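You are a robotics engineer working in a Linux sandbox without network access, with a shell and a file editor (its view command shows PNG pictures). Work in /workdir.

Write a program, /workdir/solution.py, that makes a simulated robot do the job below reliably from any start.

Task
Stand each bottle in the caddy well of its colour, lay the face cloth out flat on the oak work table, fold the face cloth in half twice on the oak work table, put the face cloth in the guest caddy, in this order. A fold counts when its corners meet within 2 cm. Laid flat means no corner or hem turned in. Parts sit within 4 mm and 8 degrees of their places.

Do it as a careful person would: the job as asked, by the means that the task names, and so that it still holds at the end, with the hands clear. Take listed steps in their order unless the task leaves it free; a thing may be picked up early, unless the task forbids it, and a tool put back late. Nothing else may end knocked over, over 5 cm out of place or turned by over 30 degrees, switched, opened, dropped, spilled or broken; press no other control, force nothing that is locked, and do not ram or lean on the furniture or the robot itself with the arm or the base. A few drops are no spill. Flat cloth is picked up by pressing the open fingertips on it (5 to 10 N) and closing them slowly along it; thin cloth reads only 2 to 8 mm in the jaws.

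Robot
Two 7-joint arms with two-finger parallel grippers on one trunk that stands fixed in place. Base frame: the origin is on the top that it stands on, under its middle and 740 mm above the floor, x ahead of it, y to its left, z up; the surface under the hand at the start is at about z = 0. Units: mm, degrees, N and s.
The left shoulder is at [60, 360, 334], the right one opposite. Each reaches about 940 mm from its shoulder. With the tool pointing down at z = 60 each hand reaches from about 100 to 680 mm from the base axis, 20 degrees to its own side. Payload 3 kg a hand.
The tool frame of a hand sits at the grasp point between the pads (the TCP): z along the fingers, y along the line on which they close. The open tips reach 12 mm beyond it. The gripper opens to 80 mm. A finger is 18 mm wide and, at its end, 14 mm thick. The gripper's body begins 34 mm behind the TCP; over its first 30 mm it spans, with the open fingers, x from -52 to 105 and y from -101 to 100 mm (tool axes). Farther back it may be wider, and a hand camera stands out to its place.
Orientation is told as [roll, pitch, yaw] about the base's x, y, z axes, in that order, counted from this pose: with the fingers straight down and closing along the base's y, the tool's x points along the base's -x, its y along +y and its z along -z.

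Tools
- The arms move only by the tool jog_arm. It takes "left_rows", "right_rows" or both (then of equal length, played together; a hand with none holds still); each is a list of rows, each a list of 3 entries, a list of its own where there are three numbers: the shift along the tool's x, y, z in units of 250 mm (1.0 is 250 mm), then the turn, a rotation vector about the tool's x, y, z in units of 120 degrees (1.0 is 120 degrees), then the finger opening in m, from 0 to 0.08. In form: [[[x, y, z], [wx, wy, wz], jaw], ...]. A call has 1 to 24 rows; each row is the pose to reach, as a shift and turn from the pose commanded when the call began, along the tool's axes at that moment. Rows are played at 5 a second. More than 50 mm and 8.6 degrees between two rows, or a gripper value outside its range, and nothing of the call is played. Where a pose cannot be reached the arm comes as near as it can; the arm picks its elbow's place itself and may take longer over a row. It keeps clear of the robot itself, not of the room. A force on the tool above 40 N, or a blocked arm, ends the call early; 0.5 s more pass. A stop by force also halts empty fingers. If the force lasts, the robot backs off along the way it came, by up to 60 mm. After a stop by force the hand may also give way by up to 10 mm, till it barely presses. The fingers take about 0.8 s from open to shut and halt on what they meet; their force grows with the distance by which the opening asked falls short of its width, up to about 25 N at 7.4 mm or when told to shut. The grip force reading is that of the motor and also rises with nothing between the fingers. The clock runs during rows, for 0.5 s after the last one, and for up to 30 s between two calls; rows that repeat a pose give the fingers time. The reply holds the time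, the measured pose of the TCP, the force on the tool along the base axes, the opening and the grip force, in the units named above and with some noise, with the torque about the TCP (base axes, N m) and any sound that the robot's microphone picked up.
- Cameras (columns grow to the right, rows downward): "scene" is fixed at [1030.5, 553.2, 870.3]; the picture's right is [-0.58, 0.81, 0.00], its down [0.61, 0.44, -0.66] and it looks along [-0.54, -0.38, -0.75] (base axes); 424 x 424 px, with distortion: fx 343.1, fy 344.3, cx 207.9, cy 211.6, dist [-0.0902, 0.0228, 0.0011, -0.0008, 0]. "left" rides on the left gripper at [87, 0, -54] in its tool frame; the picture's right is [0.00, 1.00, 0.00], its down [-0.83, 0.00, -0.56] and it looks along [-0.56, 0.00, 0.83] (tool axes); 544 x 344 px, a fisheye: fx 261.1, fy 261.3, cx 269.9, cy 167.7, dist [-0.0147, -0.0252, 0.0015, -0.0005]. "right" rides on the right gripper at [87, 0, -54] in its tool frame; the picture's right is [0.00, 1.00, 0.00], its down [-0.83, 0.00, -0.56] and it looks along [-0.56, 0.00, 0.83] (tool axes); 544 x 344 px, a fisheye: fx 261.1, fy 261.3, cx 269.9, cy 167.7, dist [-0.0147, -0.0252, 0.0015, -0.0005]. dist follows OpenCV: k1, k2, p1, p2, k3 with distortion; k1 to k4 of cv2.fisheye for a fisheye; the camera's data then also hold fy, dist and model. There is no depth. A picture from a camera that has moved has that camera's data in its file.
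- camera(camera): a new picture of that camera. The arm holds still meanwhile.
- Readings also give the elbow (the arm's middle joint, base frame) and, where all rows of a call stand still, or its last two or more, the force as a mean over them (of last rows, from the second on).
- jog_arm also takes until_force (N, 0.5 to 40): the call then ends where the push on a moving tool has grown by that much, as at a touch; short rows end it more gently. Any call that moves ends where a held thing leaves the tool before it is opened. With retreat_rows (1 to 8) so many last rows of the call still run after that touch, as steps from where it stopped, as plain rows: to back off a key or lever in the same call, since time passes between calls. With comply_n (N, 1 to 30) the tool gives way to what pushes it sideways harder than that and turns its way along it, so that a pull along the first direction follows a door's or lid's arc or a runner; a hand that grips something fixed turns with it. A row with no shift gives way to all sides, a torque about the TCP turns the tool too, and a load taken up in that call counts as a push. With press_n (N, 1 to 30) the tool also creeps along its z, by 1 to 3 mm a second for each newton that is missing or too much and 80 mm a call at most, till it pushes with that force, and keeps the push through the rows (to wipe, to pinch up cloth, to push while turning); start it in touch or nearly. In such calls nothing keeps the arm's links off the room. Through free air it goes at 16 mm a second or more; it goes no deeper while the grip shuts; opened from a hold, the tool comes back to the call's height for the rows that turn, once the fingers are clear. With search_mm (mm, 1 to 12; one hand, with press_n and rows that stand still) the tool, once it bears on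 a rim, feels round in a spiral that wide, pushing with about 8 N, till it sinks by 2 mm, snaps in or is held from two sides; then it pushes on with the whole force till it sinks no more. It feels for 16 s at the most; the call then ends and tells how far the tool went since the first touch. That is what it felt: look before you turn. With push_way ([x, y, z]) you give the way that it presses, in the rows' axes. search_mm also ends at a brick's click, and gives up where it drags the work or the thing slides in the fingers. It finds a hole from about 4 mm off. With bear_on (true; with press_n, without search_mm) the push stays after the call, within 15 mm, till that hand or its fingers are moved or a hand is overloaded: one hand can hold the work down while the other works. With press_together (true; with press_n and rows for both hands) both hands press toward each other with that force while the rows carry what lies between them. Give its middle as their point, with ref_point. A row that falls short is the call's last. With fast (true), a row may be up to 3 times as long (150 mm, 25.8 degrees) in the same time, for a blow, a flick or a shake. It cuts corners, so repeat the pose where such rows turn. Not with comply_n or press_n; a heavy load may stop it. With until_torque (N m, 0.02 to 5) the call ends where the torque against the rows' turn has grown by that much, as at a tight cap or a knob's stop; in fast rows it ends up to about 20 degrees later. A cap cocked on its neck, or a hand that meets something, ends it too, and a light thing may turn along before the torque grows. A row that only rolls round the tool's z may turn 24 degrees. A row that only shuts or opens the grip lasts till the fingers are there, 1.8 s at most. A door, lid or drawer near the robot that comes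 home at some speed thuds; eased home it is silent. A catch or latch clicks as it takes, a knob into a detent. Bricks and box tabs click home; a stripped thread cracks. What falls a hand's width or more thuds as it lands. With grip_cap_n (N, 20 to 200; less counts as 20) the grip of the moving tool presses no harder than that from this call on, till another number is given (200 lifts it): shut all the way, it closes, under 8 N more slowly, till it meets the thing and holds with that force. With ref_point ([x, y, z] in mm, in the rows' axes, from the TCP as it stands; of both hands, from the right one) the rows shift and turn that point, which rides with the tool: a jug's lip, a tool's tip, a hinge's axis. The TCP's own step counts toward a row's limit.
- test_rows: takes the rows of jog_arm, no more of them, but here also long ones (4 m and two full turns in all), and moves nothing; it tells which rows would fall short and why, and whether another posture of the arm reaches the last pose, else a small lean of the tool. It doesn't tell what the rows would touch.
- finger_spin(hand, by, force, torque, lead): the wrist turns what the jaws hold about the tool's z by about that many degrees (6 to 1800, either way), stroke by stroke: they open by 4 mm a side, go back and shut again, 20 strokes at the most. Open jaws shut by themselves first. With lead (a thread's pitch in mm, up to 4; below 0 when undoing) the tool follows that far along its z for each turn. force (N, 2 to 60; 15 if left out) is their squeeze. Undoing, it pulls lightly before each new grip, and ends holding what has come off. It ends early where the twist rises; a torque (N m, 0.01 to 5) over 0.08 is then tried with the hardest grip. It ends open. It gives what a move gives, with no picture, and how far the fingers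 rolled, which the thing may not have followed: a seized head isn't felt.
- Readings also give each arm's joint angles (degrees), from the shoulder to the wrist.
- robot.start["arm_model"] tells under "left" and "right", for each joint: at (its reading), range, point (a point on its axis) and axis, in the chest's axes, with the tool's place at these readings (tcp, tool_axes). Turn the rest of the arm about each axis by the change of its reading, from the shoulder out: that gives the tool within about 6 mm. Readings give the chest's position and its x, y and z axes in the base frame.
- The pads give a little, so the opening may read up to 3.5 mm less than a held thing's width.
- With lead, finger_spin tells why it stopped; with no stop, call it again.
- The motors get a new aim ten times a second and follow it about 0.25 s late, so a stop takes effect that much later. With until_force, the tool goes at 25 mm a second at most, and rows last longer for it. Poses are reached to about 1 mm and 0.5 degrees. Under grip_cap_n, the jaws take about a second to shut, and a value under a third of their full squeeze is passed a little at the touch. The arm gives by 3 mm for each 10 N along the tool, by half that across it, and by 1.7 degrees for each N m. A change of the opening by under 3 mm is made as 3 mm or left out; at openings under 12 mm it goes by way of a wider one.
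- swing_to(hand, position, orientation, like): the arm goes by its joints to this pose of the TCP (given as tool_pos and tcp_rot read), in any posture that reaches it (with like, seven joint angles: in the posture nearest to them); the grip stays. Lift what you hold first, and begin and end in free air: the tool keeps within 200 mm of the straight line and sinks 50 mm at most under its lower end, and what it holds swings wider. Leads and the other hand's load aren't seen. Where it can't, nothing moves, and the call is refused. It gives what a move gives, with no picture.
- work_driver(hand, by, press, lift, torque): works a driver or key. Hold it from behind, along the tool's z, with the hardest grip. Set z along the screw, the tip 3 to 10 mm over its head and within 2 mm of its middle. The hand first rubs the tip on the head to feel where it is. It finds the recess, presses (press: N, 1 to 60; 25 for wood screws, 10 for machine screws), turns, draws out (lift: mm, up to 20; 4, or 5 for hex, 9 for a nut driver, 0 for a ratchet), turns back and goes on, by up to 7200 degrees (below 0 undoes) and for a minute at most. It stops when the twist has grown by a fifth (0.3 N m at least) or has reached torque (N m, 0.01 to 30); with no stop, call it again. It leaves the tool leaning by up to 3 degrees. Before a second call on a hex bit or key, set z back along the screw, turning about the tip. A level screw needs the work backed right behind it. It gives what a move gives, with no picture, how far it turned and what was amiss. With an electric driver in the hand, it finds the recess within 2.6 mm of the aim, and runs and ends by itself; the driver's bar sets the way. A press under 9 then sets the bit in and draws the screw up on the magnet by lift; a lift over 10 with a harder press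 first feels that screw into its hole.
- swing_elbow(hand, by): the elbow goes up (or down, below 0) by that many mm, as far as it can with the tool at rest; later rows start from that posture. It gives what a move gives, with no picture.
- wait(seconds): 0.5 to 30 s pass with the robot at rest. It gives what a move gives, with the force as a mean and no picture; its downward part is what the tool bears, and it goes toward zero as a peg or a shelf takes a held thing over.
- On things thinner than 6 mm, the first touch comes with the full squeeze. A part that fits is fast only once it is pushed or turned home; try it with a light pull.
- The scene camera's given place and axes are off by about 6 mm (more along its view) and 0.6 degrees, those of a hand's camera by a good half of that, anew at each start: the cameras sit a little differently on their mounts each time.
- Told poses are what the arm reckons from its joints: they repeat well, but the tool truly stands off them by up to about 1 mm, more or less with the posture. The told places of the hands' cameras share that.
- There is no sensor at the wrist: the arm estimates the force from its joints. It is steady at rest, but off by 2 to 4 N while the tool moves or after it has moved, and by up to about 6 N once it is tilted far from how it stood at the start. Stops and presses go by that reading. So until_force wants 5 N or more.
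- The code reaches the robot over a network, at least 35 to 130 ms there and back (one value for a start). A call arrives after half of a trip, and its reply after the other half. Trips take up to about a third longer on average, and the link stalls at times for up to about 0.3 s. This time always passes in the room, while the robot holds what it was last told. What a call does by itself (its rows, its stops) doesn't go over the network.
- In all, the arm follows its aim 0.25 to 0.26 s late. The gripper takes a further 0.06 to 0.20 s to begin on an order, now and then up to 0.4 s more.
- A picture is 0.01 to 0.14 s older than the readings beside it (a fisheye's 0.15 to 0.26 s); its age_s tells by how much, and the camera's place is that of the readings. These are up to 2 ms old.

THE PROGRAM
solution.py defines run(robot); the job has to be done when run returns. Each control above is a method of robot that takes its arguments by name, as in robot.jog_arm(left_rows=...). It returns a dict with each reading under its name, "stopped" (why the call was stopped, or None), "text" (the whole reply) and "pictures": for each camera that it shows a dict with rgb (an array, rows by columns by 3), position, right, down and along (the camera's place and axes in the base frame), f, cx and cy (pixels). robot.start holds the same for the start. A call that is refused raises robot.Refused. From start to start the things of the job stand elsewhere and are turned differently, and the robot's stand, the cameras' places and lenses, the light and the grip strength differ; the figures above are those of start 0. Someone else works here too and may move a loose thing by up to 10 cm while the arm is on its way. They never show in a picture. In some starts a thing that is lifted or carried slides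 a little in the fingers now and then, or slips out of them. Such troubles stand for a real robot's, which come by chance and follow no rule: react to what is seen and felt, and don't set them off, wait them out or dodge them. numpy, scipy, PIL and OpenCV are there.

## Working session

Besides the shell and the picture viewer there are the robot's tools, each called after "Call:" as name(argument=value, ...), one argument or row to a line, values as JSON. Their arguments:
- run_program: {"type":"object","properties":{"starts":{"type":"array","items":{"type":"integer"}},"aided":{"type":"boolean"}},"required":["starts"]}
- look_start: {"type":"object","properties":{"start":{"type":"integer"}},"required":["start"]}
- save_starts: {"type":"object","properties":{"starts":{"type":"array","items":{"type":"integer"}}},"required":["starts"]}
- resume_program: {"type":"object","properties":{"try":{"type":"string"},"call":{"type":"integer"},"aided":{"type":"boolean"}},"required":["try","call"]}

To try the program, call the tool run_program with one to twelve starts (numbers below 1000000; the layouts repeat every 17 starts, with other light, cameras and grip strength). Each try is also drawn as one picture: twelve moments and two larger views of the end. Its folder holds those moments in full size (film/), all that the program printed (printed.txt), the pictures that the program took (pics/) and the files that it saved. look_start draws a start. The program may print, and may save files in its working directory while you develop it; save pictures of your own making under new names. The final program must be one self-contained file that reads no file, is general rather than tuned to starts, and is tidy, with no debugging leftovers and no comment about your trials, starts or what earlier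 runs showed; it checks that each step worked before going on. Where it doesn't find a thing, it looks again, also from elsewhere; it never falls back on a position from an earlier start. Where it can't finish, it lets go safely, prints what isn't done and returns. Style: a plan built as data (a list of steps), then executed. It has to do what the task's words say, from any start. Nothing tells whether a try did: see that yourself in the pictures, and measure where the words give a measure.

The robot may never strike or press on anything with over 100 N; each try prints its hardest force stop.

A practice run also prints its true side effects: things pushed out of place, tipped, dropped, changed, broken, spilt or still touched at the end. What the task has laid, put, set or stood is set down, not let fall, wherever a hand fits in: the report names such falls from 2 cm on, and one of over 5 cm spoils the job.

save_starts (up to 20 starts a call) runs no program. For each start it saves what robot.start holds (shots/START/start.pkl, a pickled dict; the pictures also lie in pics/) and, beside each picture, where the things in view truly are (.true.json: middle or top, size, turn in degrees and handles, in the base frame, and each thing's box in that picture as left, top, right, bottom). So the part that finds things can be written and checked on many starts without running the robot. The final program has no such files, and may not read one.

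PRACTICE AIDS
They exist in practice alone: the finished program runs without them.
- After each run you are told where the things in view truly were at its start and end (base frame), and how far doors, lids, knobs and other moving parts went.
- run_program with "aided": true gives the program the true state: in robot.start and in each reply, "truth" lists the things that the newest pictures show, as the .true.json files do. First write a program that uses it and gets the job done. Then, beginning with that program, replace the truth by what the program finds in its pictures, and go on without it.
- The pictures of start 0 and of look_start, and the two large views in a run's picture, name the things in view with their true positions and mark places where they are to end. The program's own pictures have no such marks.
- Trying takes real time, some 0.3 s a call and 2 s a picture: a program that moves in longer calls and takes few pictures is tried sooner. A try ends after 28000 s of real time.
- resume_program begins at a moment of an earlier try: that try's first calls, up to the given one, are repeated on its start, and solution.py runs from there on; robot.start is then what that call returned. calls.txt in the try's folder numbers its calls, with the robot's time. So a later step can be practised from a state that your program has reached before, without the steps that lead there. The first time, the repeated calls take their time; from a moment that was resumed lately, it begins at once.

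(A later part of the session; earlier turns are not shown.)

```bash
cd /workdir; wc -l src/*.py; cat src/80_clothwork.py
```

```text
  129 src/10_head.py
  123 src/20_view.py
  142 src/30_caddy.py
  183 src/40_bottle.py
  103 src/50_cloth.py
  134 src/60_rig.py
  255 src/70_job.py
  306 src/80_clothwork.py
   57 src/90_plan.py
 1432 total


# ---------------------------------------------------------------- the job: the cloth

@dataclass
class Nip:
    """A way to pinch up an edge of cloth."""
    opening: float
    outside: float          # how far beyond the edge the outer finger comes down
    tilt: float             # roll that puts the outer finger lower
    scoop: float            # 1: the inner finger keeps its place while the jaws close; 0: both move alike


TOP_LAYER = Nip(42, 14, 0, 0)
ONE_LAYER = Nip(36, 4, 4, 1)
TWO_LAYERS = Nip(48, 4, 9, 1)
SPINE = Nip(36, 6, 0, 0)
CORNER = Nip(48, 10, 0, 0)
WORK_X, WORK_BESIDE = 420.0, 350.0      # where the cloth is worked on: ahead of the robot and beside the caddy's middle
WAIT_BESIDE = 240.0                     # where the folded cloth lies beside the bay's middle before it goes in
HEM_INSET = 18.0
P = dict(left=28, right=34, thin=6, off=7, wide=-1, z=28, arc=80, short2=30, off2=2, share=0.44, twist=0, z2=38, arc2=80, high=75, end=-6, back=28, low=36, nip=SPINE, rel=-0.3)


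@dataclass
class Edge:
    """A place on an edge of the cloth, and how a hand comes to it."""
    point: np.ndarray
    inward: np.ndarray
    yaw: float
    pitch: float = 0.0

    def tool(self, nip, z):
        side = np.sign(heading(self.yaw + 90) @ self.inward)
        p = pose(self.point + (nip.opening / 2 - nip.outside) * self.inward, z, self.yaw, self.pitch, side * nip.tilt)
        p[:2] -= 12 * axes(p)[:2, 2]
        return p


def hem_edges(run):
    """The places for both hands near the ends of an anticlockwise stretch of the rim."""
    along = unit(run[-1] - run[0])
    ends = [run[np.argmin(np.abs((run - end) @ along - way * HEM_INSET))] for end, way in ((run[0], 1), (run[-1], -1))]
    right, left = sorted(ends, key=lambda end: end[1])
    return {"left": Edge(left, across(along), bearing(right - left)), "right": Edge(right, across(along), bearing(left - right))}


def arc(start, end, height, count=14):
    """Poses along a bow from one pose to another."""
    t = np.linspace(0, 1, count + 1)[1:, None]
    change = np.concatenate([end[:5] - start[:5], [wrap(end[5] - start[5])]])
    return start + change * (0.5 * t + 0.25 * (1 - np.cos(np.pi * t))) + np.sin(np.pi * t) * [0, 0, height, 0, 0, 0]


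class ClothWork:
    def __init__(self, rig, bottles):
        self.rig, self.bottles = rig, bottles
        self.outline = None
        self.expected = None                    # where its middle should be after the last move
        self.last_held = np.full(2, np.inf)
        self.spreads = 0
        self.empty_nips = 0

    @property
    def caddy(self):
        return self.bottles.caddy

    @property
    def work_y(self):
        return self.caddy.bay[1] + WORK_BESIDE

    @property
    def waiting_place(self):
        return self.caddy.point(-BAY_BEHIND, WAIT_BESIDE)

    # ------------------------------------------------------------ looking

    def survey(self, z=6.0):
        """Trace the cloth from above, moving the camera until all of it shows."""
        places = [] if self.expected is None else [self.expected]
        places += [(340, self.work_y - 60), (540, self.work_y), (400, 300), self.caddy.bay]
        for _ in range(6):
            if not places:
                break
            x, y = places.pop(0)
            lookout = pose((max(x + 20, 340), y), 320, 0, 17)
            while stretch("right", lookout) > STRETCH[1] - 20:
                lookout[:2] -= 10 * heading(azimuth("right", lookout))
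            outline = trace_cloth(self.rig.look_from("right", lookout), z)
            if outline and outline.whole:
                self.outline, self.expected = outline, outline.middle
                return outline
            if outline:
                places.insert(0, outline.middle + 40 * unit(outline.middle - (x, y)))
        raise Failure("the cloth was not found")

    def found(self):
        return self.outline is not None

    def lies_flat(self):
        """Whether it is spread out, and that where both hands can fold it."""
        if not self.survey().is_rectangle(CLOTH_SIDE, CLOTH_SIDE, 13, 19):
            return False
        edges, ends = self.first_fold_way()
        return self.can_nip(edges, ONE_LAYER) and all(self.within_reach(hand, 64, end) for hand, end in ends.items())

    def is_halved(self):
        ok = self.survey(10).is_rectangle(CLOTH_SIDE / 2, CLOTH_SIDE + 4, 14, 16)
        gaps("FOLD1", ok)
        return ok

    def is_quartered(self):
        ok = self.survey(15).is_rectangle(156, 156, 17, 20)
        gaps("FOLD2", ok)
        return ok

    def is_beside_caddy(self):
        return self.is_quartered() and length(self.outline.middle - self.waiting_place) < 30

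    def is_in_caddy(self):
        ok = self.survey(20).is_rectangle(156, 156, 22, 26)
        gaps("STOWED", ok, self.outline.middle - self.caddy.bay)
        return ok and self.caddy.in_bay(self.outline.rim).all()

    # ------------------------------------------------------------ handling

    def within_reach(self, hand, opening, *poses):
        obstacles = np.concatenate([self.bottles.obstacles(None), self.caddy.rims()])
        return reaches(hand, *poses) and all(hand_room(p, opening, obstacles) > 2 for p in poses)

    def can_nip(self, edges, nip):
        return all(self.within_reach(hand, nip.opening, edge.tool(nip, 15), edge.tool(nip, 110)) for hand, edge in edges.items())

    def come_down(self, goals, opening, thickness):
        """Bring the open fingertips onto the cloth, having looked that it still lies where it lay."""
        rig = self.rig
        if len(goals) == 1:
            rig.make_way_for(*goals)
        rig.travel({hand: at_level(goal, 110) for hand, goal in goals.items()}, 110, jaw=opening)
        watcher = "right" if "right" in goals else "left"
        if not self.outline.still_there(rig.look(watcher), goals[watcher][:2]):
            raise Setback("the cloth has been moved")
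        rig.move({hand: at_level(goal, thickness + 22) for hand, goal in goals.items()})
        for hand, goal in goals.items():
            rig.touch(hand, at_level(goal, 8), 5, 4)

    def pinch(self, edges, nip, thickness):
        rig = self.rig
        self.come_down({hand: edge.tool(nip, 0) for hand, edge in edges.items()}, nip.opening, thickness)
        openings = [nip.opening] * 4 + list(np.arange(nip.opening - 4, 13, -4)) + [0] * 3
        follow = [nip.scoop * (nip.opening - max(opening, 10)) / 2 for opening in openings]
        tracks = {hand: [(shifted(rig.pose(hand), by * edge.inward), opening) for by, opening in zip(follow, openings)]
                  for hand, edge in edges.items()}
        if not rig.play(tracks, press_n=7):
            rig.grip(edges, 0)
        note("nip", [(round(float(rig.pose(h)[2]), 1), rig.width(h)) for h in edges])
        if min(rig.width(hand) for hand in edges) < 2:
            self.empty_nips += 1
            raise Setback("the fingers closed on nothing")
        self.empty_nips = 0

    def release(self, outward, opening):
        """Open so that the inner finger stays where it is, and lift the hand."""
        rig = self.rig
        openings = list(np.arange(20, opening + 1, 11)) + [opening] * 2
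        rig.play({hand: [(shifted(rig.pose(hand), (jaw - rig.width(hand)) / 2 * way), jaw) for jaw in openings]
                  for hand, way in outward.items()})
        rig.move({hand: raised(rig.pose(hand), 70) for hand in outward}, step=25)

    def slide(self, point, way, goal, new_way):
        """Press on the cloth at a point and slide it to a goal, turning the direction `way` on it to `new_way`."""
        rig = self.rig
        options = [(hand, pose(point, 20, way + turn, pitch), pose(goal, 20, way + turn + wrap(new_way - way), pitch))
                   for pitch in (0, 20) for turn in (0, 180, 90, -90) for hand in HANDS]
        for hand, start, end in options:
            if self.within_reach(hand, 80, *np.linspace(start, end, 12)):
                break
        else:
            raise Setback("the cloth cannot be slid")
        note("slide", hand, start, end)
        start[:2] -= 12 * axes(start)[:2, 2]
        end[:2] -= 12 * axes(end)[:2, 2]
        self.come_down({hand: start}, 80, 30)
        self.expected = self.expected + goal - point
        rig.move({hand: at_level(end, rig.pose(hand)[2])}, step=15, press_n=4, rest=1)
        rig.move({hand: at_level(end, 110)})

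    def lay_out(self, grips, far, way, hanging):
        """Lift the cloth until it hangs free, and lay it down by drawing it along a way until its held end is at `far`.

        `grips` gives each hand's place beside that end, and its yaw.
        """
        rig = self.rig
        path = [(-0.86, 1.13), (-0.96, 1.06), (-0.93, 0.95), (-0.71, 0.7), (-0.43, 0.41), (-0.14, 0.13), (0.0, 0.0)]
        poses = {hand: [pose(far + aside * across(way) + along * hanging * way, 24 + up * hanging, yaw) for along, up in path]
                 for hand, (aside, yaw) in grips.items()}
        self.expected = far - 0.46 * hanging * way
        rig.move({hand: at_level(rig.pose(hand), 120) for hand in grips}, step=25)
        rig.move({hand: poses[hand][0] for hand in grips}, step=30, rest=3)
        rig.move({hand: poses[hand][1:] for hand in grips}, step=25, rest=2)
        self.release({hand: way for hand in grips}, 64)

    # ------------------------------------------------------------ spreading

    def draw_out_by_hem(self, shortest, longest):
        """Lay the cloth out by the nearest hem, or slide that to where both hands reach it. False if neither can be done."""
        nip = (TOP_LAYER, TWO_LAYERS)[self.empty_nips % 2]
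        for hem in sorted(self.outline.hems(shortest, longest), key=lambda run: run[:, 0].mean()):
            edges = hem_edges(hem)
            inward = edges["left"].inward
            note("hem", hem[0], hem[-1], self.can_nip(edges, nip))
            if self.can_nip(edges, nip):
                self.pinch(edges, nip, 25)
                span = length(hem[-1] - hem[0])
                aside = (CLOTH_SIDE if abs(span - CLOTH_SIDE) < 36 else span) / 2 - 20
                self.lay_out({"left": (aside, -90), "right": (-aside, 90)}, np.array([640.0, self.work_y]), heading(0), 280)
                return True
            if ((self.outline.rim - hem[0]) @ inward).max() < 0.65 * CLOTH_SIDE:
                self.slide((hem[0] + hem[-1]) / 2 + 50 * inward, bearing(inward), np.array([WORK_X, self.work_y]), 0.0)
                return True
        return False

    def draw_out_by_corner(self):
        """Hang the cloth up by the corner that juts out most and draw it out along its diagonal."""
        outline, options = self.outline, []
        nip = (CORNER, TWO_LAYERS)[self.empty_nips % 2]
        for k in outline.corners():
            point, inward = outline.rim[k], outline.inward(12)[k]
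            for hand, turn, pitch, way in itertools.product(HANDS, (90, -90), (0, 20), (45, -45)):
                edge = Edge(point, inward, bearing(inward) + turn, pitch)
                far, yaw = np.array([510.0, self.work_y]) + 185 * heading(way), way + 180 + turn
                if self.can_nip({hand: edge}, nip) and reaches(hand, pose(far, 24, yaw), pose(far - 380 * heading(way), 440, yaw)):
                    merit = length(point - outline.middle) - pitch / 4 - 0.02 * abs(wrist_turn(hand, edge.tool(nip, 0)))
                    options.append((merit - 60 * (length(point - self.last_held) < 60), hand, edge, far, way, yaw))
        if not options:
            raise Setback("no corner of the cloth is within reach")
        _, hand, edge, far, way, yaw = max(options, key=lambda option: option[0])
        note("corner", hand, edge.point, edge.yaw, way, "cloth")
        self.last_held = edge.point
        self.pinch({hand: edge}, nip, 25)
        self.lay_out({hand: (0.0, yaw)}, far, heading(way), 395)
        self.last_held = far + 25 * heading(way)

    def spread(self):
        """Draw the cloth out: by a whole hem if one shows, else by any long edge, and now and then by a corner."""
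        self.spreads += 1
        if self.spreads % 5 == 0 or not (self.draw_out_by_hem(264, 318) or self.draw_out_by_hem(190, 350)):
            self.draw_out_by_corner()

    # ------------------------------------------------------------ folding and stowing

    def first_fold_way(self):
        """Where both hands take the far hem, and their poses where they let it go over the near hem."""
        near_right, far_right, far_left, near_left = self.outline.quad()[0]
        ends = {hand: pose(edge.point + P[hand] * edge.inward + (P["off"] + P["wide"] * (1 if hand == "left" else -1)) * across(edge.inward), P["z"], edge.yaw)
                for hand, edge in hem_edges(self.outline.run(near_left, near_right)).items()}
        return hem_edges(self.outline.run(far_right, far_left)), ends

    def fold_once(self):
        """Fold the far hem onto the near one."""
        rig = self.rig
        edges, ends = self.first_fold_way()
        self.pinch(edges, ONE_LAYER, 8)
        way = heading(ends["right"][5] + 90)
        ends = {hand: shifted(end, -P["thin"] * (rig.width(hand) < 3.6) * way) for hand, end in ends.items()}
        self.expected = self.expected + CLOTH_SIDE / 4 * way
        rig.move({hand: arc(rig.pose(hand), ends[hand], P["arc"]) for hand in HANDS}, rest=2)
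        self.release({hand: way for hand in HANDS}, 64)

    def fold_again(self):
        """Fold the right end onto the left one."""
        rig = self.rig
        near_right, far_right, far_left, near_left = self.outline.quad()[0]
        start, end = (near + P["share"] * (far - near) for near, far in ((near_right, far_right), (near_left, far_left)))
        way = unit(end - start)
        self.pinch({"right": Edge(start, way, bearing(way) - 90)}, TWO_LAYERS, 14)
        goal = pose(end - P["short2"] * way - P["off2"] * across(way), P["z2"], bearing(way) - 90 + P["twist"])
        self.expected = self.expected + CLOTH_SIDE / 4 * way
        rig.move({"right": arc(rig.pose("right"), goal, P["arc2"])}, rest=2)
        self.release({"right": way}, 75)

    def slide_to_caddy(self):
        """Slide the folded cloth beside the bay, square to it."""
        self.bottles.follow_caddy()
        near_right, far_right, far_left, near_left = corners = self.outline.quad()[0]
        self.slide(corners.mean(0), bearing(far_right + far_left - near_right - near_left), self.waiting_place, self.caddy.yaw)

    def stow(self):
        """Draw the folded cloth low over the wall by its spine.

        Drawing rolls the upper half toward the spine, so the hand ends with a short push back.
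        """
        rig, left = self.rig, heading(self.caddy.yaw + 90)
        corners = self.outline.quad()[0]
        self.pinch({"right": Edge(corners[:2].mean(0), left, self.caddy.yaw, 20)}, P["nip"], 30)
        peek(rig, "NIP", rig.pose("right")[2], rig.width("right"))
        here = rig.pose("right")
        there = shifted(here, self.caddy.bay - corners.mean(0) + P["end"] * left)
        high, low = P["high"], P["low"]
        path = [(here, -10, high), (there, 70, high), (there, 20, 0.5 * high + 20), (there, 0, low)]
        self.expected = self.caddy.bay
        rig.move({"right": [at_level(shifted(p, aside * left), z) for p, aside, z in path]}, step=15, rest=2)
        peek(rig, "LAID")
        rig.move({"right": at_level(shifted(there, P["back"] * left), low)}, step=6, rest=2)
        peek(rig, "BACK")
        self.release({"right": P["rel"] * left}, 53)
```

```bash
cd /workdir; cat src/90_plan.py; cat dev/mk.sh; cat dev/hook.py; cat dev/base.py; cat dev/s3.py; cat dev/st.py; cat dev/lg.sh
```

```text
# ---------------------------------------------------------------- the plan

@dataclass
class Step:
    name: str
    action: Callable
    holds: Callable         # looks whether the step's result holds
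    tries: int


def make_plan(rig):
    bottles = BottleWork(rig)
    cloth = ClothWork(rig, bottles)
    count = len(HUES)
    return [
        Step("find the caddy", bottles.find_the_caddy, bottles.found_caddy, 3),
        *(Step(f"stand bottle {n} of {count} in its well", bottles.stand_a_bottle, partial(bottles.have_stood, n), 10)
          for n in range(1, count + 1)),
        Step("look over the wells", bottles.look_over_wells, partial(bottles.have_stood, count), 4),
        Step("find the cloth", cloth.survey, cloth.found, 4),
        Step("lay the cloth out flat", cloth.spread, cloth.lies_flat, 18),
        Step("fold the cloth in half", cloth.fold_once, cloth.is_halved, 5),
        Step("fold it in half again", cloth.fold_again, cloth.is_quartered, 5),
        Step("slide it beside the caddy", cloth.slide_to_caddy, cloth.is_beside_caddy, 5),
        Step("put it in the caddy", cloth.stow, cloth.is_in_caddy, 4),
        Step("take the hands clear", rig.park, rig.parked, 3),
    ]


def run(robot):
    """Work through the plan. Where a step's result doesn't hold, go on from the last result that still does."""
    rig = Rig(robot)
    plan, done = make_plan(rig), 0
    try:
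        while done < len(plan):
            step = plan[done]
            if not step.tries:
                raise Failure(f"no success with: {step.name}")
            step.tries -= 1
            try:
                step.action()
            except Setback as setback:
                print(f"{step.name}: {setback}")
                note("SETBACK", step.name, setback)
                rig.let_go()
            if step.holds():
                done += 1
                continue
            note("AGAIN", step.name)
            while done and not plan[done - 1].holds():
                done -= 1
        print("The job is done.")
    except (Failure, Setback, robot.Refused) as trouble:
        rig.let_go()
        print(f"Stopped: {trouble}. Not done: " + "; ".join(step.name for step in plan[done:]) + ".")
#!/bin/bash
cd /workdir; { cat src/*.py dev/hook.py; for n in "$@"; do cat dev/$n.py; done; } > solution.py; python3 -m py_compile solution.py


import pickle as _pk, time as _tm
np.set_printoptions(precision=2, suppress=True, linewidth=200)
_T0 = _tm.time()
_NAMES = dict(orange='after sun', blue='bath foam', green='hand wash', pink='bath salts', purple='shampoo')
_LOG = open('log.txt', 'w')
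_RIG = [None]; _N = [0]; _C = [0]
def truth(name):
    out = {}
    for t in _RIG[0].state.get('truth') or []:
        if t['name'] == name: out.update(t)
    return out
def note(*a):
    r = _RIG[0]
    extra = ''
    for x in a:
        if isinstance(x, str) and x in _NAMES:
            t = truth(_NAMES[x] + ' bottle')
            if t: extra = f"TRUE {t['centre'][:2]} {t['foot_top_z'][0]} tilt {t['tilt']}"
        if isinstance(x, str) and x == 'cloth':
            t = truth('face cloth')
            if t: extra = f"TRUE {[[int(v) for v in c] for c in t['own_corners']]} top {t['top_z']} open {t['lies_open']}"
    print(f"[{r.state['t']:.0f}s w{_tm.time() - _T0:.0f} c{_C[0]} p{_N[0]}]", *[round(float(x), 2) if isinstance(x, (float, np.floating)) else x for x in a], extra, file=_LOG, flush=True)
_init, _call = Rig.__init__, Rig.call
def _init2(self, robot):
    _RIG[0] = self; _init(self, robot)
def _call2(self, control, **k):
    rep = _call(self, control, **k); _C[0] += 1
    if control == 'camera':
        _N[0] += 1
        cam = k['camera']; pic = dict(rep['pictures'][cam])
        if cam != 'scene': pic.update(opening=self.width(cam), mount=self.mount[cam], gains=self.gains[cam], pose=self.pose(cam), hand=cam)
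        _pk.dump((pic, rep.get('truth')), open(f'p{_N[0]:03d}.pkl', 'wb'))
        cv2.imwrite(f'my_p{_N[0]:03d}.png', pic['rgb'][:, :, ::-1])
    odd = [l for l in rep['text'].split('\n') if not l.startswith(('left_', 'right_', 't:', 'chest', 'left j', 'right j')) and 'changed by as much as was asked' not in l and 'stops so far' not in l and l.strip()]
    if odd and control != 'camera': note('!', control, [o[:230] for o in odd])
    return rep
Rig.__init__, Rig.call = _init2, _call2

import os
START = int(os.getcwd().split('start')[-1].split('_')[0]) if 'start' in os.getcwd() else 0
def gaps(tag, *a):
    t = truth('face cloth')
    if not t: return note(tag, *a)
    c = np.array(t['own_corners'], float); bay = truth('guest caddy').get('top', [0, 0, 0])
    g = [c[1] - c[0], c[2] - c[3]] if tag == 'FOLD1' else list(c[1:] - c[0]) + [round(max(length(p[:2] - q[:2]) for p in c for q in c))]
    note(tag, *g, '|', *a, *(['mid', np.array(t['centre'][:2]) - bay[:2], 'bay', bay[:2], 'top', t['top_z']] if tag == 'STOWED' else []))
WORK_BESIDE = 315.0
def peek(r, tag, *a, cam='right'):
    r.call('camera', camera=cam); gaps(tag, *a)
def own(): return np.array(truth('face cloth')['own_corners'], float)
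def prepare(robot):
    rig = Rig(robot); job = BottleWork(rig); cloth = ClothWork(rig, job)
    job.find_the_caddy(); cloth.survey()
    for _ in range(4):
        cloth.spread()
        if cloth.lies_flat(): break
    cloth.fold_once(); cloth.is_halved(); cloth.fold_again(); cloth.is_quartered()
    return rig, job, cloth
def run(robot):
    rig, job, cloth = prepare(robot)
    V = [dict(), dict(high=60), dict(back=15, low=32, rel=1), dict(nip=Nip(48, 6, 0, 0)), dict(nip=Nip(28, 6, 0, 0)), dict(back=20, low=32, nip=TWO_LAYERS, rel=0.3)][START % 6]
    P.update(V); note('VAR', V)
    cloth.slide_to_caddy(); cloth.is_beside_caddy(); cloth.stow(); cloth.is_in_caddy()
import sys,glob,re,numpy as np
nums=lambda s:[float(x) for x in re.findall(r'-?\d+\.?\d*',s)]
out=[]
for pre in sys.argv[1:]:
  for d in sorted(glob.glob(f'/workdir/runs/{pre}*')):
    L=open(d+'/log.txt').read().split('\n'); st={}; var=''
    for l in L:
        m=re.search(r'\] (FOLD2|NIP|LAID|BACK|STOWED) (.*)',l)
        if m: st[m.group(1)]=nums(m.group(2))
        if '] VAR' in l: var=l.split('VAR')[1].replace("'",'').replace('opening=','').replace('outside=','').replace('tilt=','').replace('scoop=','')
    if 'STOWED' not in st: out.append((var,d+' no stow')); continue
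    g=lambda k:np.array(st[k][:9]).reshape(3,3)[:,:2]
    f=lambda a:' '.join(f'{x:3.0f},{y:3.0f}' for x,y in a)
    mid=[l for l in L if '] STOWED' in l][-1].split('mid')[1].split('bay')[0]
    s=f"{d.split('start')[-1]:>4} F2 {f(g('FOLD2'))} ={st['FOLD2'][9]:2.0f}"
    for k in ('NIP','LAID','BACK'):
        if k in st: dd=g(k)-g('FOLD2'); s+=f" {k[0]} {dd[1,1]:3.0f}{dd[2,1]:4.0f}"
    s+=f" | d {f(g('STOWED')-g('FOLD2'))} -> {st['STOWED'][9]:2.0f} mid{mid}"+(f"w{st['NIP'][-1]}" if 'NIP' in st else '')
    out.append((var,s))
last=None
for v,s in sorted(out):
    if v!=last: print('#',v); last=v
    print(s)
#!/bin/bash
for d in $(ls -d /workdir/runs/$1* | sort -V); do echo "== ${d##*/}"; cut -d' ' -f5- $d/log.txt | grep -E "${2:-.}" | sed -E 's/\. / /g; s/\.\]/]/g; s/ +/ /g; s/\[ /[/g' | cut -c1-${3:-170}; done
```

```bash
cd /workdir; cat src/10_head.py src/20_view.py src/30_caddy.py
```

```text
"""Stand five bottles in their caddy wells, then spread, fold and stow a face cloth.

Units are mm and degrees in the base frame. A pose is [x, y, z, roll, pitch, yaw].
"""
import itertools
import math
from contextlib import suppress
from dataclasses import dataclass
from functools import partial
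from typing import Callable

import cv2
import numpy as np
from scipy.optimize import least_squares, linear_sum_assignment
from scipy.spatial.transform import Rotation

HANDS = ("left", "right")
SHOULDER = {"left": np.array([60.0, 360.0, 334.0]), "right": np.array([60.0, -360.0, 334.0])}
STRETCH = (240.0, 700.0)                        # usable distance from shoulder to wrist
WRIST_MIDDLE = {"left": -45.0, "right": 45.0}   # yaw against the arm's direction in the middle of the wrist's range
TOOL_DOWN = np.diag([-1.0, 1.0, -1.0])
GRIPPER_BODY = np.array([(-52.0, -101.0, -150.0), (105.0, 101.0, -34.0)])      # a box in the tool's axes
UP = np.array([0.0, 0.0, 1.0])
TABLE_AREA = (110.0, 750.0, -640.0, 620.0)      # x and y limits of the searched table top

HUES = {"orange": 28.0, "green": 106.0, "blue": 215.0, "purple": 290.0, "pink": 352.0}
CLOTH_HUE = 172.0
OAK = np.array([1.0, 0.73, 0.46])               # red, green and blue of oak under even light

BOTTLE_RADIUS = 13.7
TALL_BOTTLE = (58.0, 78.0, 10.0)                # height of the body, whole height, radius of the cap
BOTTLE_SHAPES = {"pink": (44.0, 64.0, 10.0)}
WELL_PITCH, WELL_RADIUS, WELL_TOP, CADDY_FLOOR = 44.0, 14.7, 28.0, 5.0
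LABEL_BEHIND, BAY_BEHIND = 32.0, 155.0          # from the row of wells to the labels and the cloth bay
CADDY_HALF_WIDTH, CADDY_BEHIND, CADDY_AHEAD = 116.0, 267.0, 28.0
CLOTH_SIDE = 300.0


class Failure(Exception):
    """A step that cannot be done."""


class Setback(Exception):
    """An attempt that went wrong and is worth another."""


# ---------------------------------------------------------------- geometry

def pose(xy, z, yaw=0.0, pitch=0.0, roll=0.0):
    return np.array([xy[0], xy[1], z, roll, pitch, yaw], float)


def axes(p):
    return Rotation.from_euler("xyz", p[3:], degrees=True).as_matrix() @ TOOL_DOWN


def heading(angle):
    return np.array([math.cos(math.radians(angle)), math.sin(math.radians(angle))])


def bearing(v):
    return math.degrees(math.atan2(v[1], v[0]))


def wrap(angle, period=360.0):
    return (angle + period / 2) % period - period / 2


def length(v):
    return float(np.linalg.norm(v))


def unit(v):
    return np.asarray(v, float) / max(length(v), 1e-9)


def across(v):
    """A level direction turned a quarter to the left."""
    return np.array([-v[1], v[0]])


def circle(count):
    angles = np.linspace(0, 2 * np.pi, count, endpoint=False)
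    return np.stack([np.cos(angles), np.sin(angles)], -1)


def at_height(xy, z):
    xy = np.asarray(xy, float)
    return np.concatenate([xy, np.broadcast_to(z, xy.shape[:-1])[..., None]], -1)


def stretch(hand, p):
    """Distance from the shoulder to the wrist's centre at a tool pose."""
    along = axes(p)[:, 2]
    to_shoulder = SHOULDER[hand] - (p[:3] - 207 * along)
    axial = to_shoulder @ along
    return math.hypot(axial, length(to_shoulder - axial * along) - 88)


def azimuth(hand, p):
    return bearing(p[:2] - SHOULDER[hand][:2])


def wrist_turn(hand, p):
    """How far a pose turns the wrist from the middle of its range."""
    return wrap(p[5] - azimuth(hand, p) - WRIST_MIDDLE[hand])


def reaches(hand, *poses):
    return all(STRETCH[0] <= stretch(hand, p) <= STRETCH[1] and abs(wrist_turn(hand, p)) < 155 for p in poses)


def hand_room(p, opening, points):
    """Distance from the fingers and the gripper's body to the nearest of some points."""
    local = (points - p[:3]) @ axes(p)
    fingers = np.array([(-10, -opening / 2 - 20, -34), (10, opening / 2 + 20, 12)])
    return min(np.linalg.norm(local - np.clip(local, *box), axis=1).min(initial=99.0) for box in (fingers, GRIPPER_BODY))


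def at_level(p, z):
    return np.array([p[0], p[1], z, *p[3:]])


def shifted(p, by):
    return p + [*by, 0, 0, 0, 0]


def raised(p, by):
    return p + [0, 0, by, 0, 0, 0]


# ---------------------------------------------------------------- pictures

def sample(image, pixels):
    """Interpolated values of an image at an array of pixel positions."""
    flat = pixels.reshape(-1, 2).astype(np.float32)
    rows = np.pad(flat, ((0, -len(flat) % 1024), (0, 0))).reshape(-1, 1024, 2)
    values = cv2.remap(image, rows[..., 0], rows[..., 1], cv2.INTER_LINEAR)
    return values.reshape(-1, *image.shape[2:])[:len(flat)].reshape(*pixels.shape[:-1], *image.shape[2:])


def ramp(values, low, high):
    return np.clip((values - low) / (high - low), 0.0, 1.0)


def oak_gains(rgb):
    """Channel gains that take a camera's colour cast out, from the oak in a picture."""
    hue, saturation, value = cv2.split(cv2.cvtColor(cv2.blur(rgb, (5, 5)).astype(np.float32), cv2.COLOR_RGB2HSV))
    oak = (hue > 18) & (hue < 45) & (saturation > 0.35) & (value > 70) & (value < 245)
    if oak.sum() < 500:
        return np.ones(3)
    colours = rgb[oak] + 1.0
    return (OAK / np.median(colours / colours[:, :1], axis=0)) ** 0.8


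class View:
    """A hand camera's picture. `mount` corrects the camera's told place: a shift and a turn in its own axes."""

    def __init__(self, picture, mount, gains, opening):
        self.picture = picture
        self.focal = np.array([picture["f"], picture["fy"]], float)
        self.middle = np.array([picture["cx"], picture["cy"]], float)
        self.lens = np.array(picture["dist"], float)
        self.remount(mount)
        self.rgb = cv2.GaussianBlur(picture["rgb"].astype(np.float32), (0, 0), 0.7)
        self.log = np.log(self.rgb + 8)
        balanced = self.rgb * np.asarray(gains, np.float32)
        self.hue, self.saturation, self.value = cv2.split(cv2.cvtColor(balanced, cv2.COLOR_RGB2HSV))
        self.glare = ramp(self.rgb.max(2), 225, 250)
        self.clear = self._clear_of_hand(opening)

    def remount(self, mount):
        told = Rotation.from_matrix([self.picture[k] for k in ("right", "down", "along")]).as_matrix()
        self.origin = np.array(self.picture["position"], float) + told.T @ mount[:3]
        self.frame = Rotation.from_rotvec(mount[3:], degrees=True).as_matrix() @ told

    def _clear_of_hand(self, opening):
        """1 inside the lens's circle where neither the fingers nor the gripper's body show."""
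        v, u = np.indices(self.hue.shape)
        u, v = (u - self.middle[0]) / self.focal[0], (v - self.middle[1]) / self.focal[1]
        aside = np.abs(u) - opening / 215
        fingers = (v > 0.24) & (aside > -0.05) & (aside < 0.17 + 1.2 * (v - 0.24))
        return ((np.hypot(u, v) < 1.0) & (v < 0.53 - 0.17 * u * u) & ~fingers).astype(np.float32)

    def _bend(self, angle):
        a2 = np.minimum(angle, 1.35) ** 2
        return 1 + a2 * (self.lens[0] + a2 * (self.lens[1] + a2 * (self.lens[2] + a2 * self.lens[3])))

    def project(self, points):
        local = (np.asarray(points, float) - self.origin) @ self.frame.T
        aside = np.hypot(local[..., 0], local[..., 1]) + 1e-9
        angle = np.arctan2(aside, local[..., 2])
        return local[..., :2] * (angle * self._bend(angle) / aside)[..., None] * self.focal + self.middle

    def rays(self, pixels):
        flat = (np.asarray(pixels, float) - self.middle) / self.focal
        bent = np.hypot(flat[..., 0], flat[..., 1]) + 1e-9
        angle = bent
        for _ in range(6):
            angle = bent / self._bend(angle)
        return np.concatenate([flat * (np.sin(angle) / bent)[..., None], np.cos(angle)[..., None]], -1) @ self.frame

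    def on_level(self, pixels, z):
        rays = self.rays(pixels)
        return self.origin[:2] + rays[..., :2] * ((z - self.origin[2]) / np.minimum(rays[..., 2:], -1e-3))

    def at(self, image, points):
        return sample(image, self.project(points))

    def tinted(self, hue, spread, saturation):
        near = ramp(np.abs(wrap(self.hue - hue)), spread + 5, spread - 5)
        vivid = self.saturation / (saturation * (1 - 0.4 * self.glare))
        return near * ramp(vivid, 0.6, 1.2) * ramp(self.value, 15, 30) * self.clear

    def evidence(self, colour):
        """How much each pixel looks like a bottle's colour, the cloth or bare oak, from 0 to 1."""
        if colour == "cloth":
            return self.tinted(CLOTH_HUE, 27, 0.17)
        if colour == "oak":
            return self.tinted(34 + 10 * self.glare, 20 + 10 * self.glare, 0.27)
        if colour == "orange":
            warmth = self.log[..., 0] - self.log[..., 2]
            brown = (np.abs(wrap(self.hue - 30)) < 18) & (self.saturation > 0.3) & (self.clear > 0)
            oak = np.percentile(warmth[brown], 60) if brown.any() else 0.8
            return ramp(warmth - oak, 0.2, 0.55) * self.tinted(24 + 8 * self.glare, 16 + 8 * self.glare, 0.4)
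        spread, saturation = {"green": (38, 0.28), "blue": (18, 0.33), "purple": (35, 0.22), "pink": (17, 0.22)}[colour]
        return self.tinted(HUES[colour], spread, saturation)


class Grid:
    """A raster on the table: rows run along x, columns along y."""

    def __init__(self, area, cell):
        self.corner, self.cell = np.array([area[0], area[2]], float), cell
        xs, ys = np.arange(area[0], area[1], cell), np.arange(area[2], area[3], cell)
        self.xy = np.stack(np.meshgrid(xs, ys, indexing="ij"), -1)

    def place(self, pixels):
        return self.corner + np.asarray(pixels, float)[..., ::-1] * self.cell

    def at(self, image, xy):
        return sample(image.astype(np.float32), ((np.asarray(xy, float) - self.corner) / self.cell)[..., ::-1])

    def peak(self, score):
        return self.xy[np.unravel_index(np.argmax(score), score.shape)], float(score.max())


def steepest(profiles):
    """Sub-sample index and size of the largest value in each row."""
    best = np.clip(profiles.argmax(1), 1, profiles.shape[1] - 2)
    before, peak, after = (profiles[np.arange(len(best)), best + k] for k in (-1, 0, 1))
    return best + np.clip(0.5 * (before - after) / np.minimum(before - 2 * peak + after, -1e-9), -1, 1), peak


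# ---------------------------------------------------------------- the caddy

@dataclass
class Caddy:
    middle: np.ndarray      # the middle well
    yaw: float              # from the cloth bay toward the wells
    colours: list           # of the wells, from right to left

    def point(self, out, left):
        return self.middle + np.multiply.outer(out, heading(self.yaw)) + np.multiply.outer(left, heading(self.yaw + 90))

    def left_of(self, colour):
        return (self.colours.index(colour) - 2) * WELL_PITCH

    def well(self, colour):
        return self.point(0.0, self.left_of(colour))

    @property
    def bay(self):
        return self.point(-BAY_BEHIND, 0.0)

    def label(self, left):
        """Points on the label of the well that lies so far to the left."""
        out, aside = np.meshgrid(np.linspace(-9, 9, 5) - LABEL_BEHIND, np.linspace(-15, 15, 7))
        return at_height(self.point(out, left + aside), WELL_TOP)

    def rims(self):
        """Points on top of its walls and of the block with the wells."""
        outs, lefts = np.arange(-CADDY_BEHIND, CADDY_AHEAD + 1, 5.0), np.linspace(-CADDY_HALF_WIDTH, CADDY_HALF_WIDTH, 30)
        out, left = np.meshgrid(outs, lefts)
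        solid = (out == outs[0]) | (out > -50) | (np.abs(left) == CADDY_HALF_WIDTH)
        return at_height(self.point(out[solid], left[solid]), WELL_TOP)

    def local(self, places):
        return (places - self.middle) @ heading(self.yaw), (places - self.middle) @ heading(self.yaw + 90)

    def on_well_block(self, places):
        out, left = self.local(places)
        return (np.abs(out + 12) < 48) & (np.abs(left) < 135)

    def in_bay(self, places):
        out, left = self.local(places)
        return (np.abs(out + BAY_BEHIND) < CADDY_BEHIND - BAY_BEHIND) & (np.abs(left) < CADDY_HALF_WIDTH)


def find_caddy(view, near=None):
    """The row of five coloured labels with the wells beside it, or None. `near` is where it last stood."""
    grid = Grid(TABLE_AREA, 2.0)
    top = at_height(grid.xy, WELL_TOP)
    shares = [cv2.blur(view.at(view.evidence(colour), top), (7, 7)) for colour in HUES]
    light = view.at(view.log.mean(2), top)
    hollow = np.clip(cv2.blur(light, (21, 21)) - cv2.blur(light, (9, 9)), 0, 0.3)
    hollow *= cv2.erode(view.at(view.clear, top), np.ones((21, 21)))
    places = grid.xy[cv2.dilate(np.max(shares, axis=0), np.ones((5, 5))) > 0.3]
    yaws = np.arange(-180.0, 180.0, 3.0)
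    if near:
        places = places[np.linalg.norm(places - near.middle, axis=1) < 170]
        yaws = near.yaw + np.arange(-45.0, 46.0, 3.0)
    if not len(places):
        return None
    lefts, best = np.arange(-2, 3) * WELL_PITCH, (0.0, None, None)
    for yaw in yaws:
        row = places[:, None] + np.multiply.outer(lefts, heading(yaw + 90))
        labels = np.minimum(np.dstack([grid.at(share, row) for share in shares]), 0.6)
        score = np.minimum(labels.max(2).sum(1), labels.max(1).sum(1))
        score += 2 * grid.at(hollow, row + LABEL_BEHIND * heading(yaw)).sum(1)
        if score.max() > best[0]:
            best = (score.max(), places[score.argmax()], yaw)
    if best[0] < (1.7 if near else 3.4):
        return None
    caddy = Caddy(best[1] + LABEL_BEHIND * heading(best[2]), best[2], [])
    caddy = centre_on_labels(view, caddy)
    misfit = [[np.median(np.abs(wrap(view.at(view.hue, caddy.label(left)) - hue))) for hue in HUES.values()] for left in lefts]
    caddy.colours = [list(HUES)[k] for k in linear_sum_assignment(np.array(misfit))[1]]
    return caddy


def centre_on_labels(view, caddy):
    """Shift and turn a rough estimate until the labels' borders fit."""
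    border = [(s * 12.3, a, s, 0) for s in (-1, 1) for a in np.linspace(-16, 16, 5)]
    border += [(a, s * 20.3, 0, s) for s in (-1, 1) for a in np.linspace(-8, 8, 3)]
    border = np.array([(o - LABEL_BEHIND, l + k * WELL_PITCH, no, nl) for k in range(-2, 3) for o, l, no, nl in border])
    for span, turn in ((14.0, 5.0), (2.0, 1.0)):
        steps = np.linspace(-span, span, 15)
        shifts = np.stack(np.meshgrid(steps, steps), -1).reshape(-1, 1, 2)
        best = (-1.0, caddy)
        for yaw in caddy.yaw + np.linspace(-turn, turn, 9):
            trial = Caddy(caddy.middle, yaw, caddy.colours)
            inner, outer = (view.at(view.log, at_height(trial.point(*(border[:, :2] + d * border[:, 2:]).T) + shifts, WELL_TOP))
                            for d in (-2.0, 1.5))
            score = np.minimum(np.linalg.norm(inner - outer, axis=2), 0.9).mean(1)
            if score.max() > best[0]:
                best = (score.max(), Caddy(caddy.middle + shifts[score.argmax(), 0], yaw, caddy.colours))
        caddy = best[1]
    return caddy


def trace_well(view, guess, slack=5.0):
    """The centre of an empty well near `guess` and the pixels of its rim, or None."""
    ring = circle(48)
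    light = view.log.mean(2)
    steps = np.arange(-slack, slack + 0.1, 1.0)
    centres = guess + np.stack(np.meshgrid(steps, steps), -1).reshape(-1, 1, 2)
    inner, outer = (view.at(light, at_height(centres + (WELL_RADIUS + d) * ring, WELL_TOP)) for d in (-1.5, 1.5))
    centre = centres[np.minimum(outer - inner, 0.6).mean(1).argmax(), 0]
    radii = WELL_RADIUS + np.arange(-3, 3.01, 0.25)
    spokes = at_height(centre + ring[:, None] * radii[:, None], WELL_TOP)
    index, rise = steepest(np.gradient(cv2.blur(view.at(view.rgb.mean(2), spokes), (3, 1)), axis=1))
    contrast = view.at(light, spokes[:, -3]) - view.at(light, spokes[:, 2])
    good = (contrast > 0.15) & (view.at(view.clear, spokes[:, -1]) > 0.9)
    if good.sum() < 30:
        return None
    rim = (centre + ring * (radii[0] + 0.25 * index)[:, None])[good]
    fit = least_squares(lambda c: np.linalg.norm(rim - c[:2], axis=1) - c[2], [*centre, WELL_RADIUS], loss="cauchy", f_scale=0.3)
    near = np.abs(fit.fun) < 0.8
    if near.sum() < 28 or abs(fit.x[2] - WELL_RADIUS) > 1.5:
        return None
    return fit.x[:2], view.project(at_height(rim[near], WELL_TOP))


def calibrate(views, caddy):
    """The camera's mount error and the caddy's place, from the wells seen in several views."""
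    rims = []
    for view in views:
        for left in np.arange(-2, 3) * WELL_PITCH:
            found = trace_well(view, caddy.point(0.0, left), slack=10.0)
            if found:
                rims.append((view, left, found[1]))
    if len(rims) < 3 * len(views):
        return None

    def misfit(p):
        for view in views:
            view.remount(p[:6])
        trial = Caddy(p[6:8], p[8], caddy.colours)
        off = [np.linalg.norm(view.on_level(rim, WELL_TOP) - trial.point(0.0, left), axis=1) - p[9] for view, left, rim in rims]
        return np.concatenate(off + [p[:3] / 4.0, p[3:6] / 0.5])

    fit = least_squares(misfit, [0] * 6 + [*caddy.middle, caddy.yaw, WELL_RADIUS], loss="soft_l1", f_scale=0.5)
    return fit.x[:6], Caddy(fit.x[6:8], fit.x[8], caddy.colours)
```

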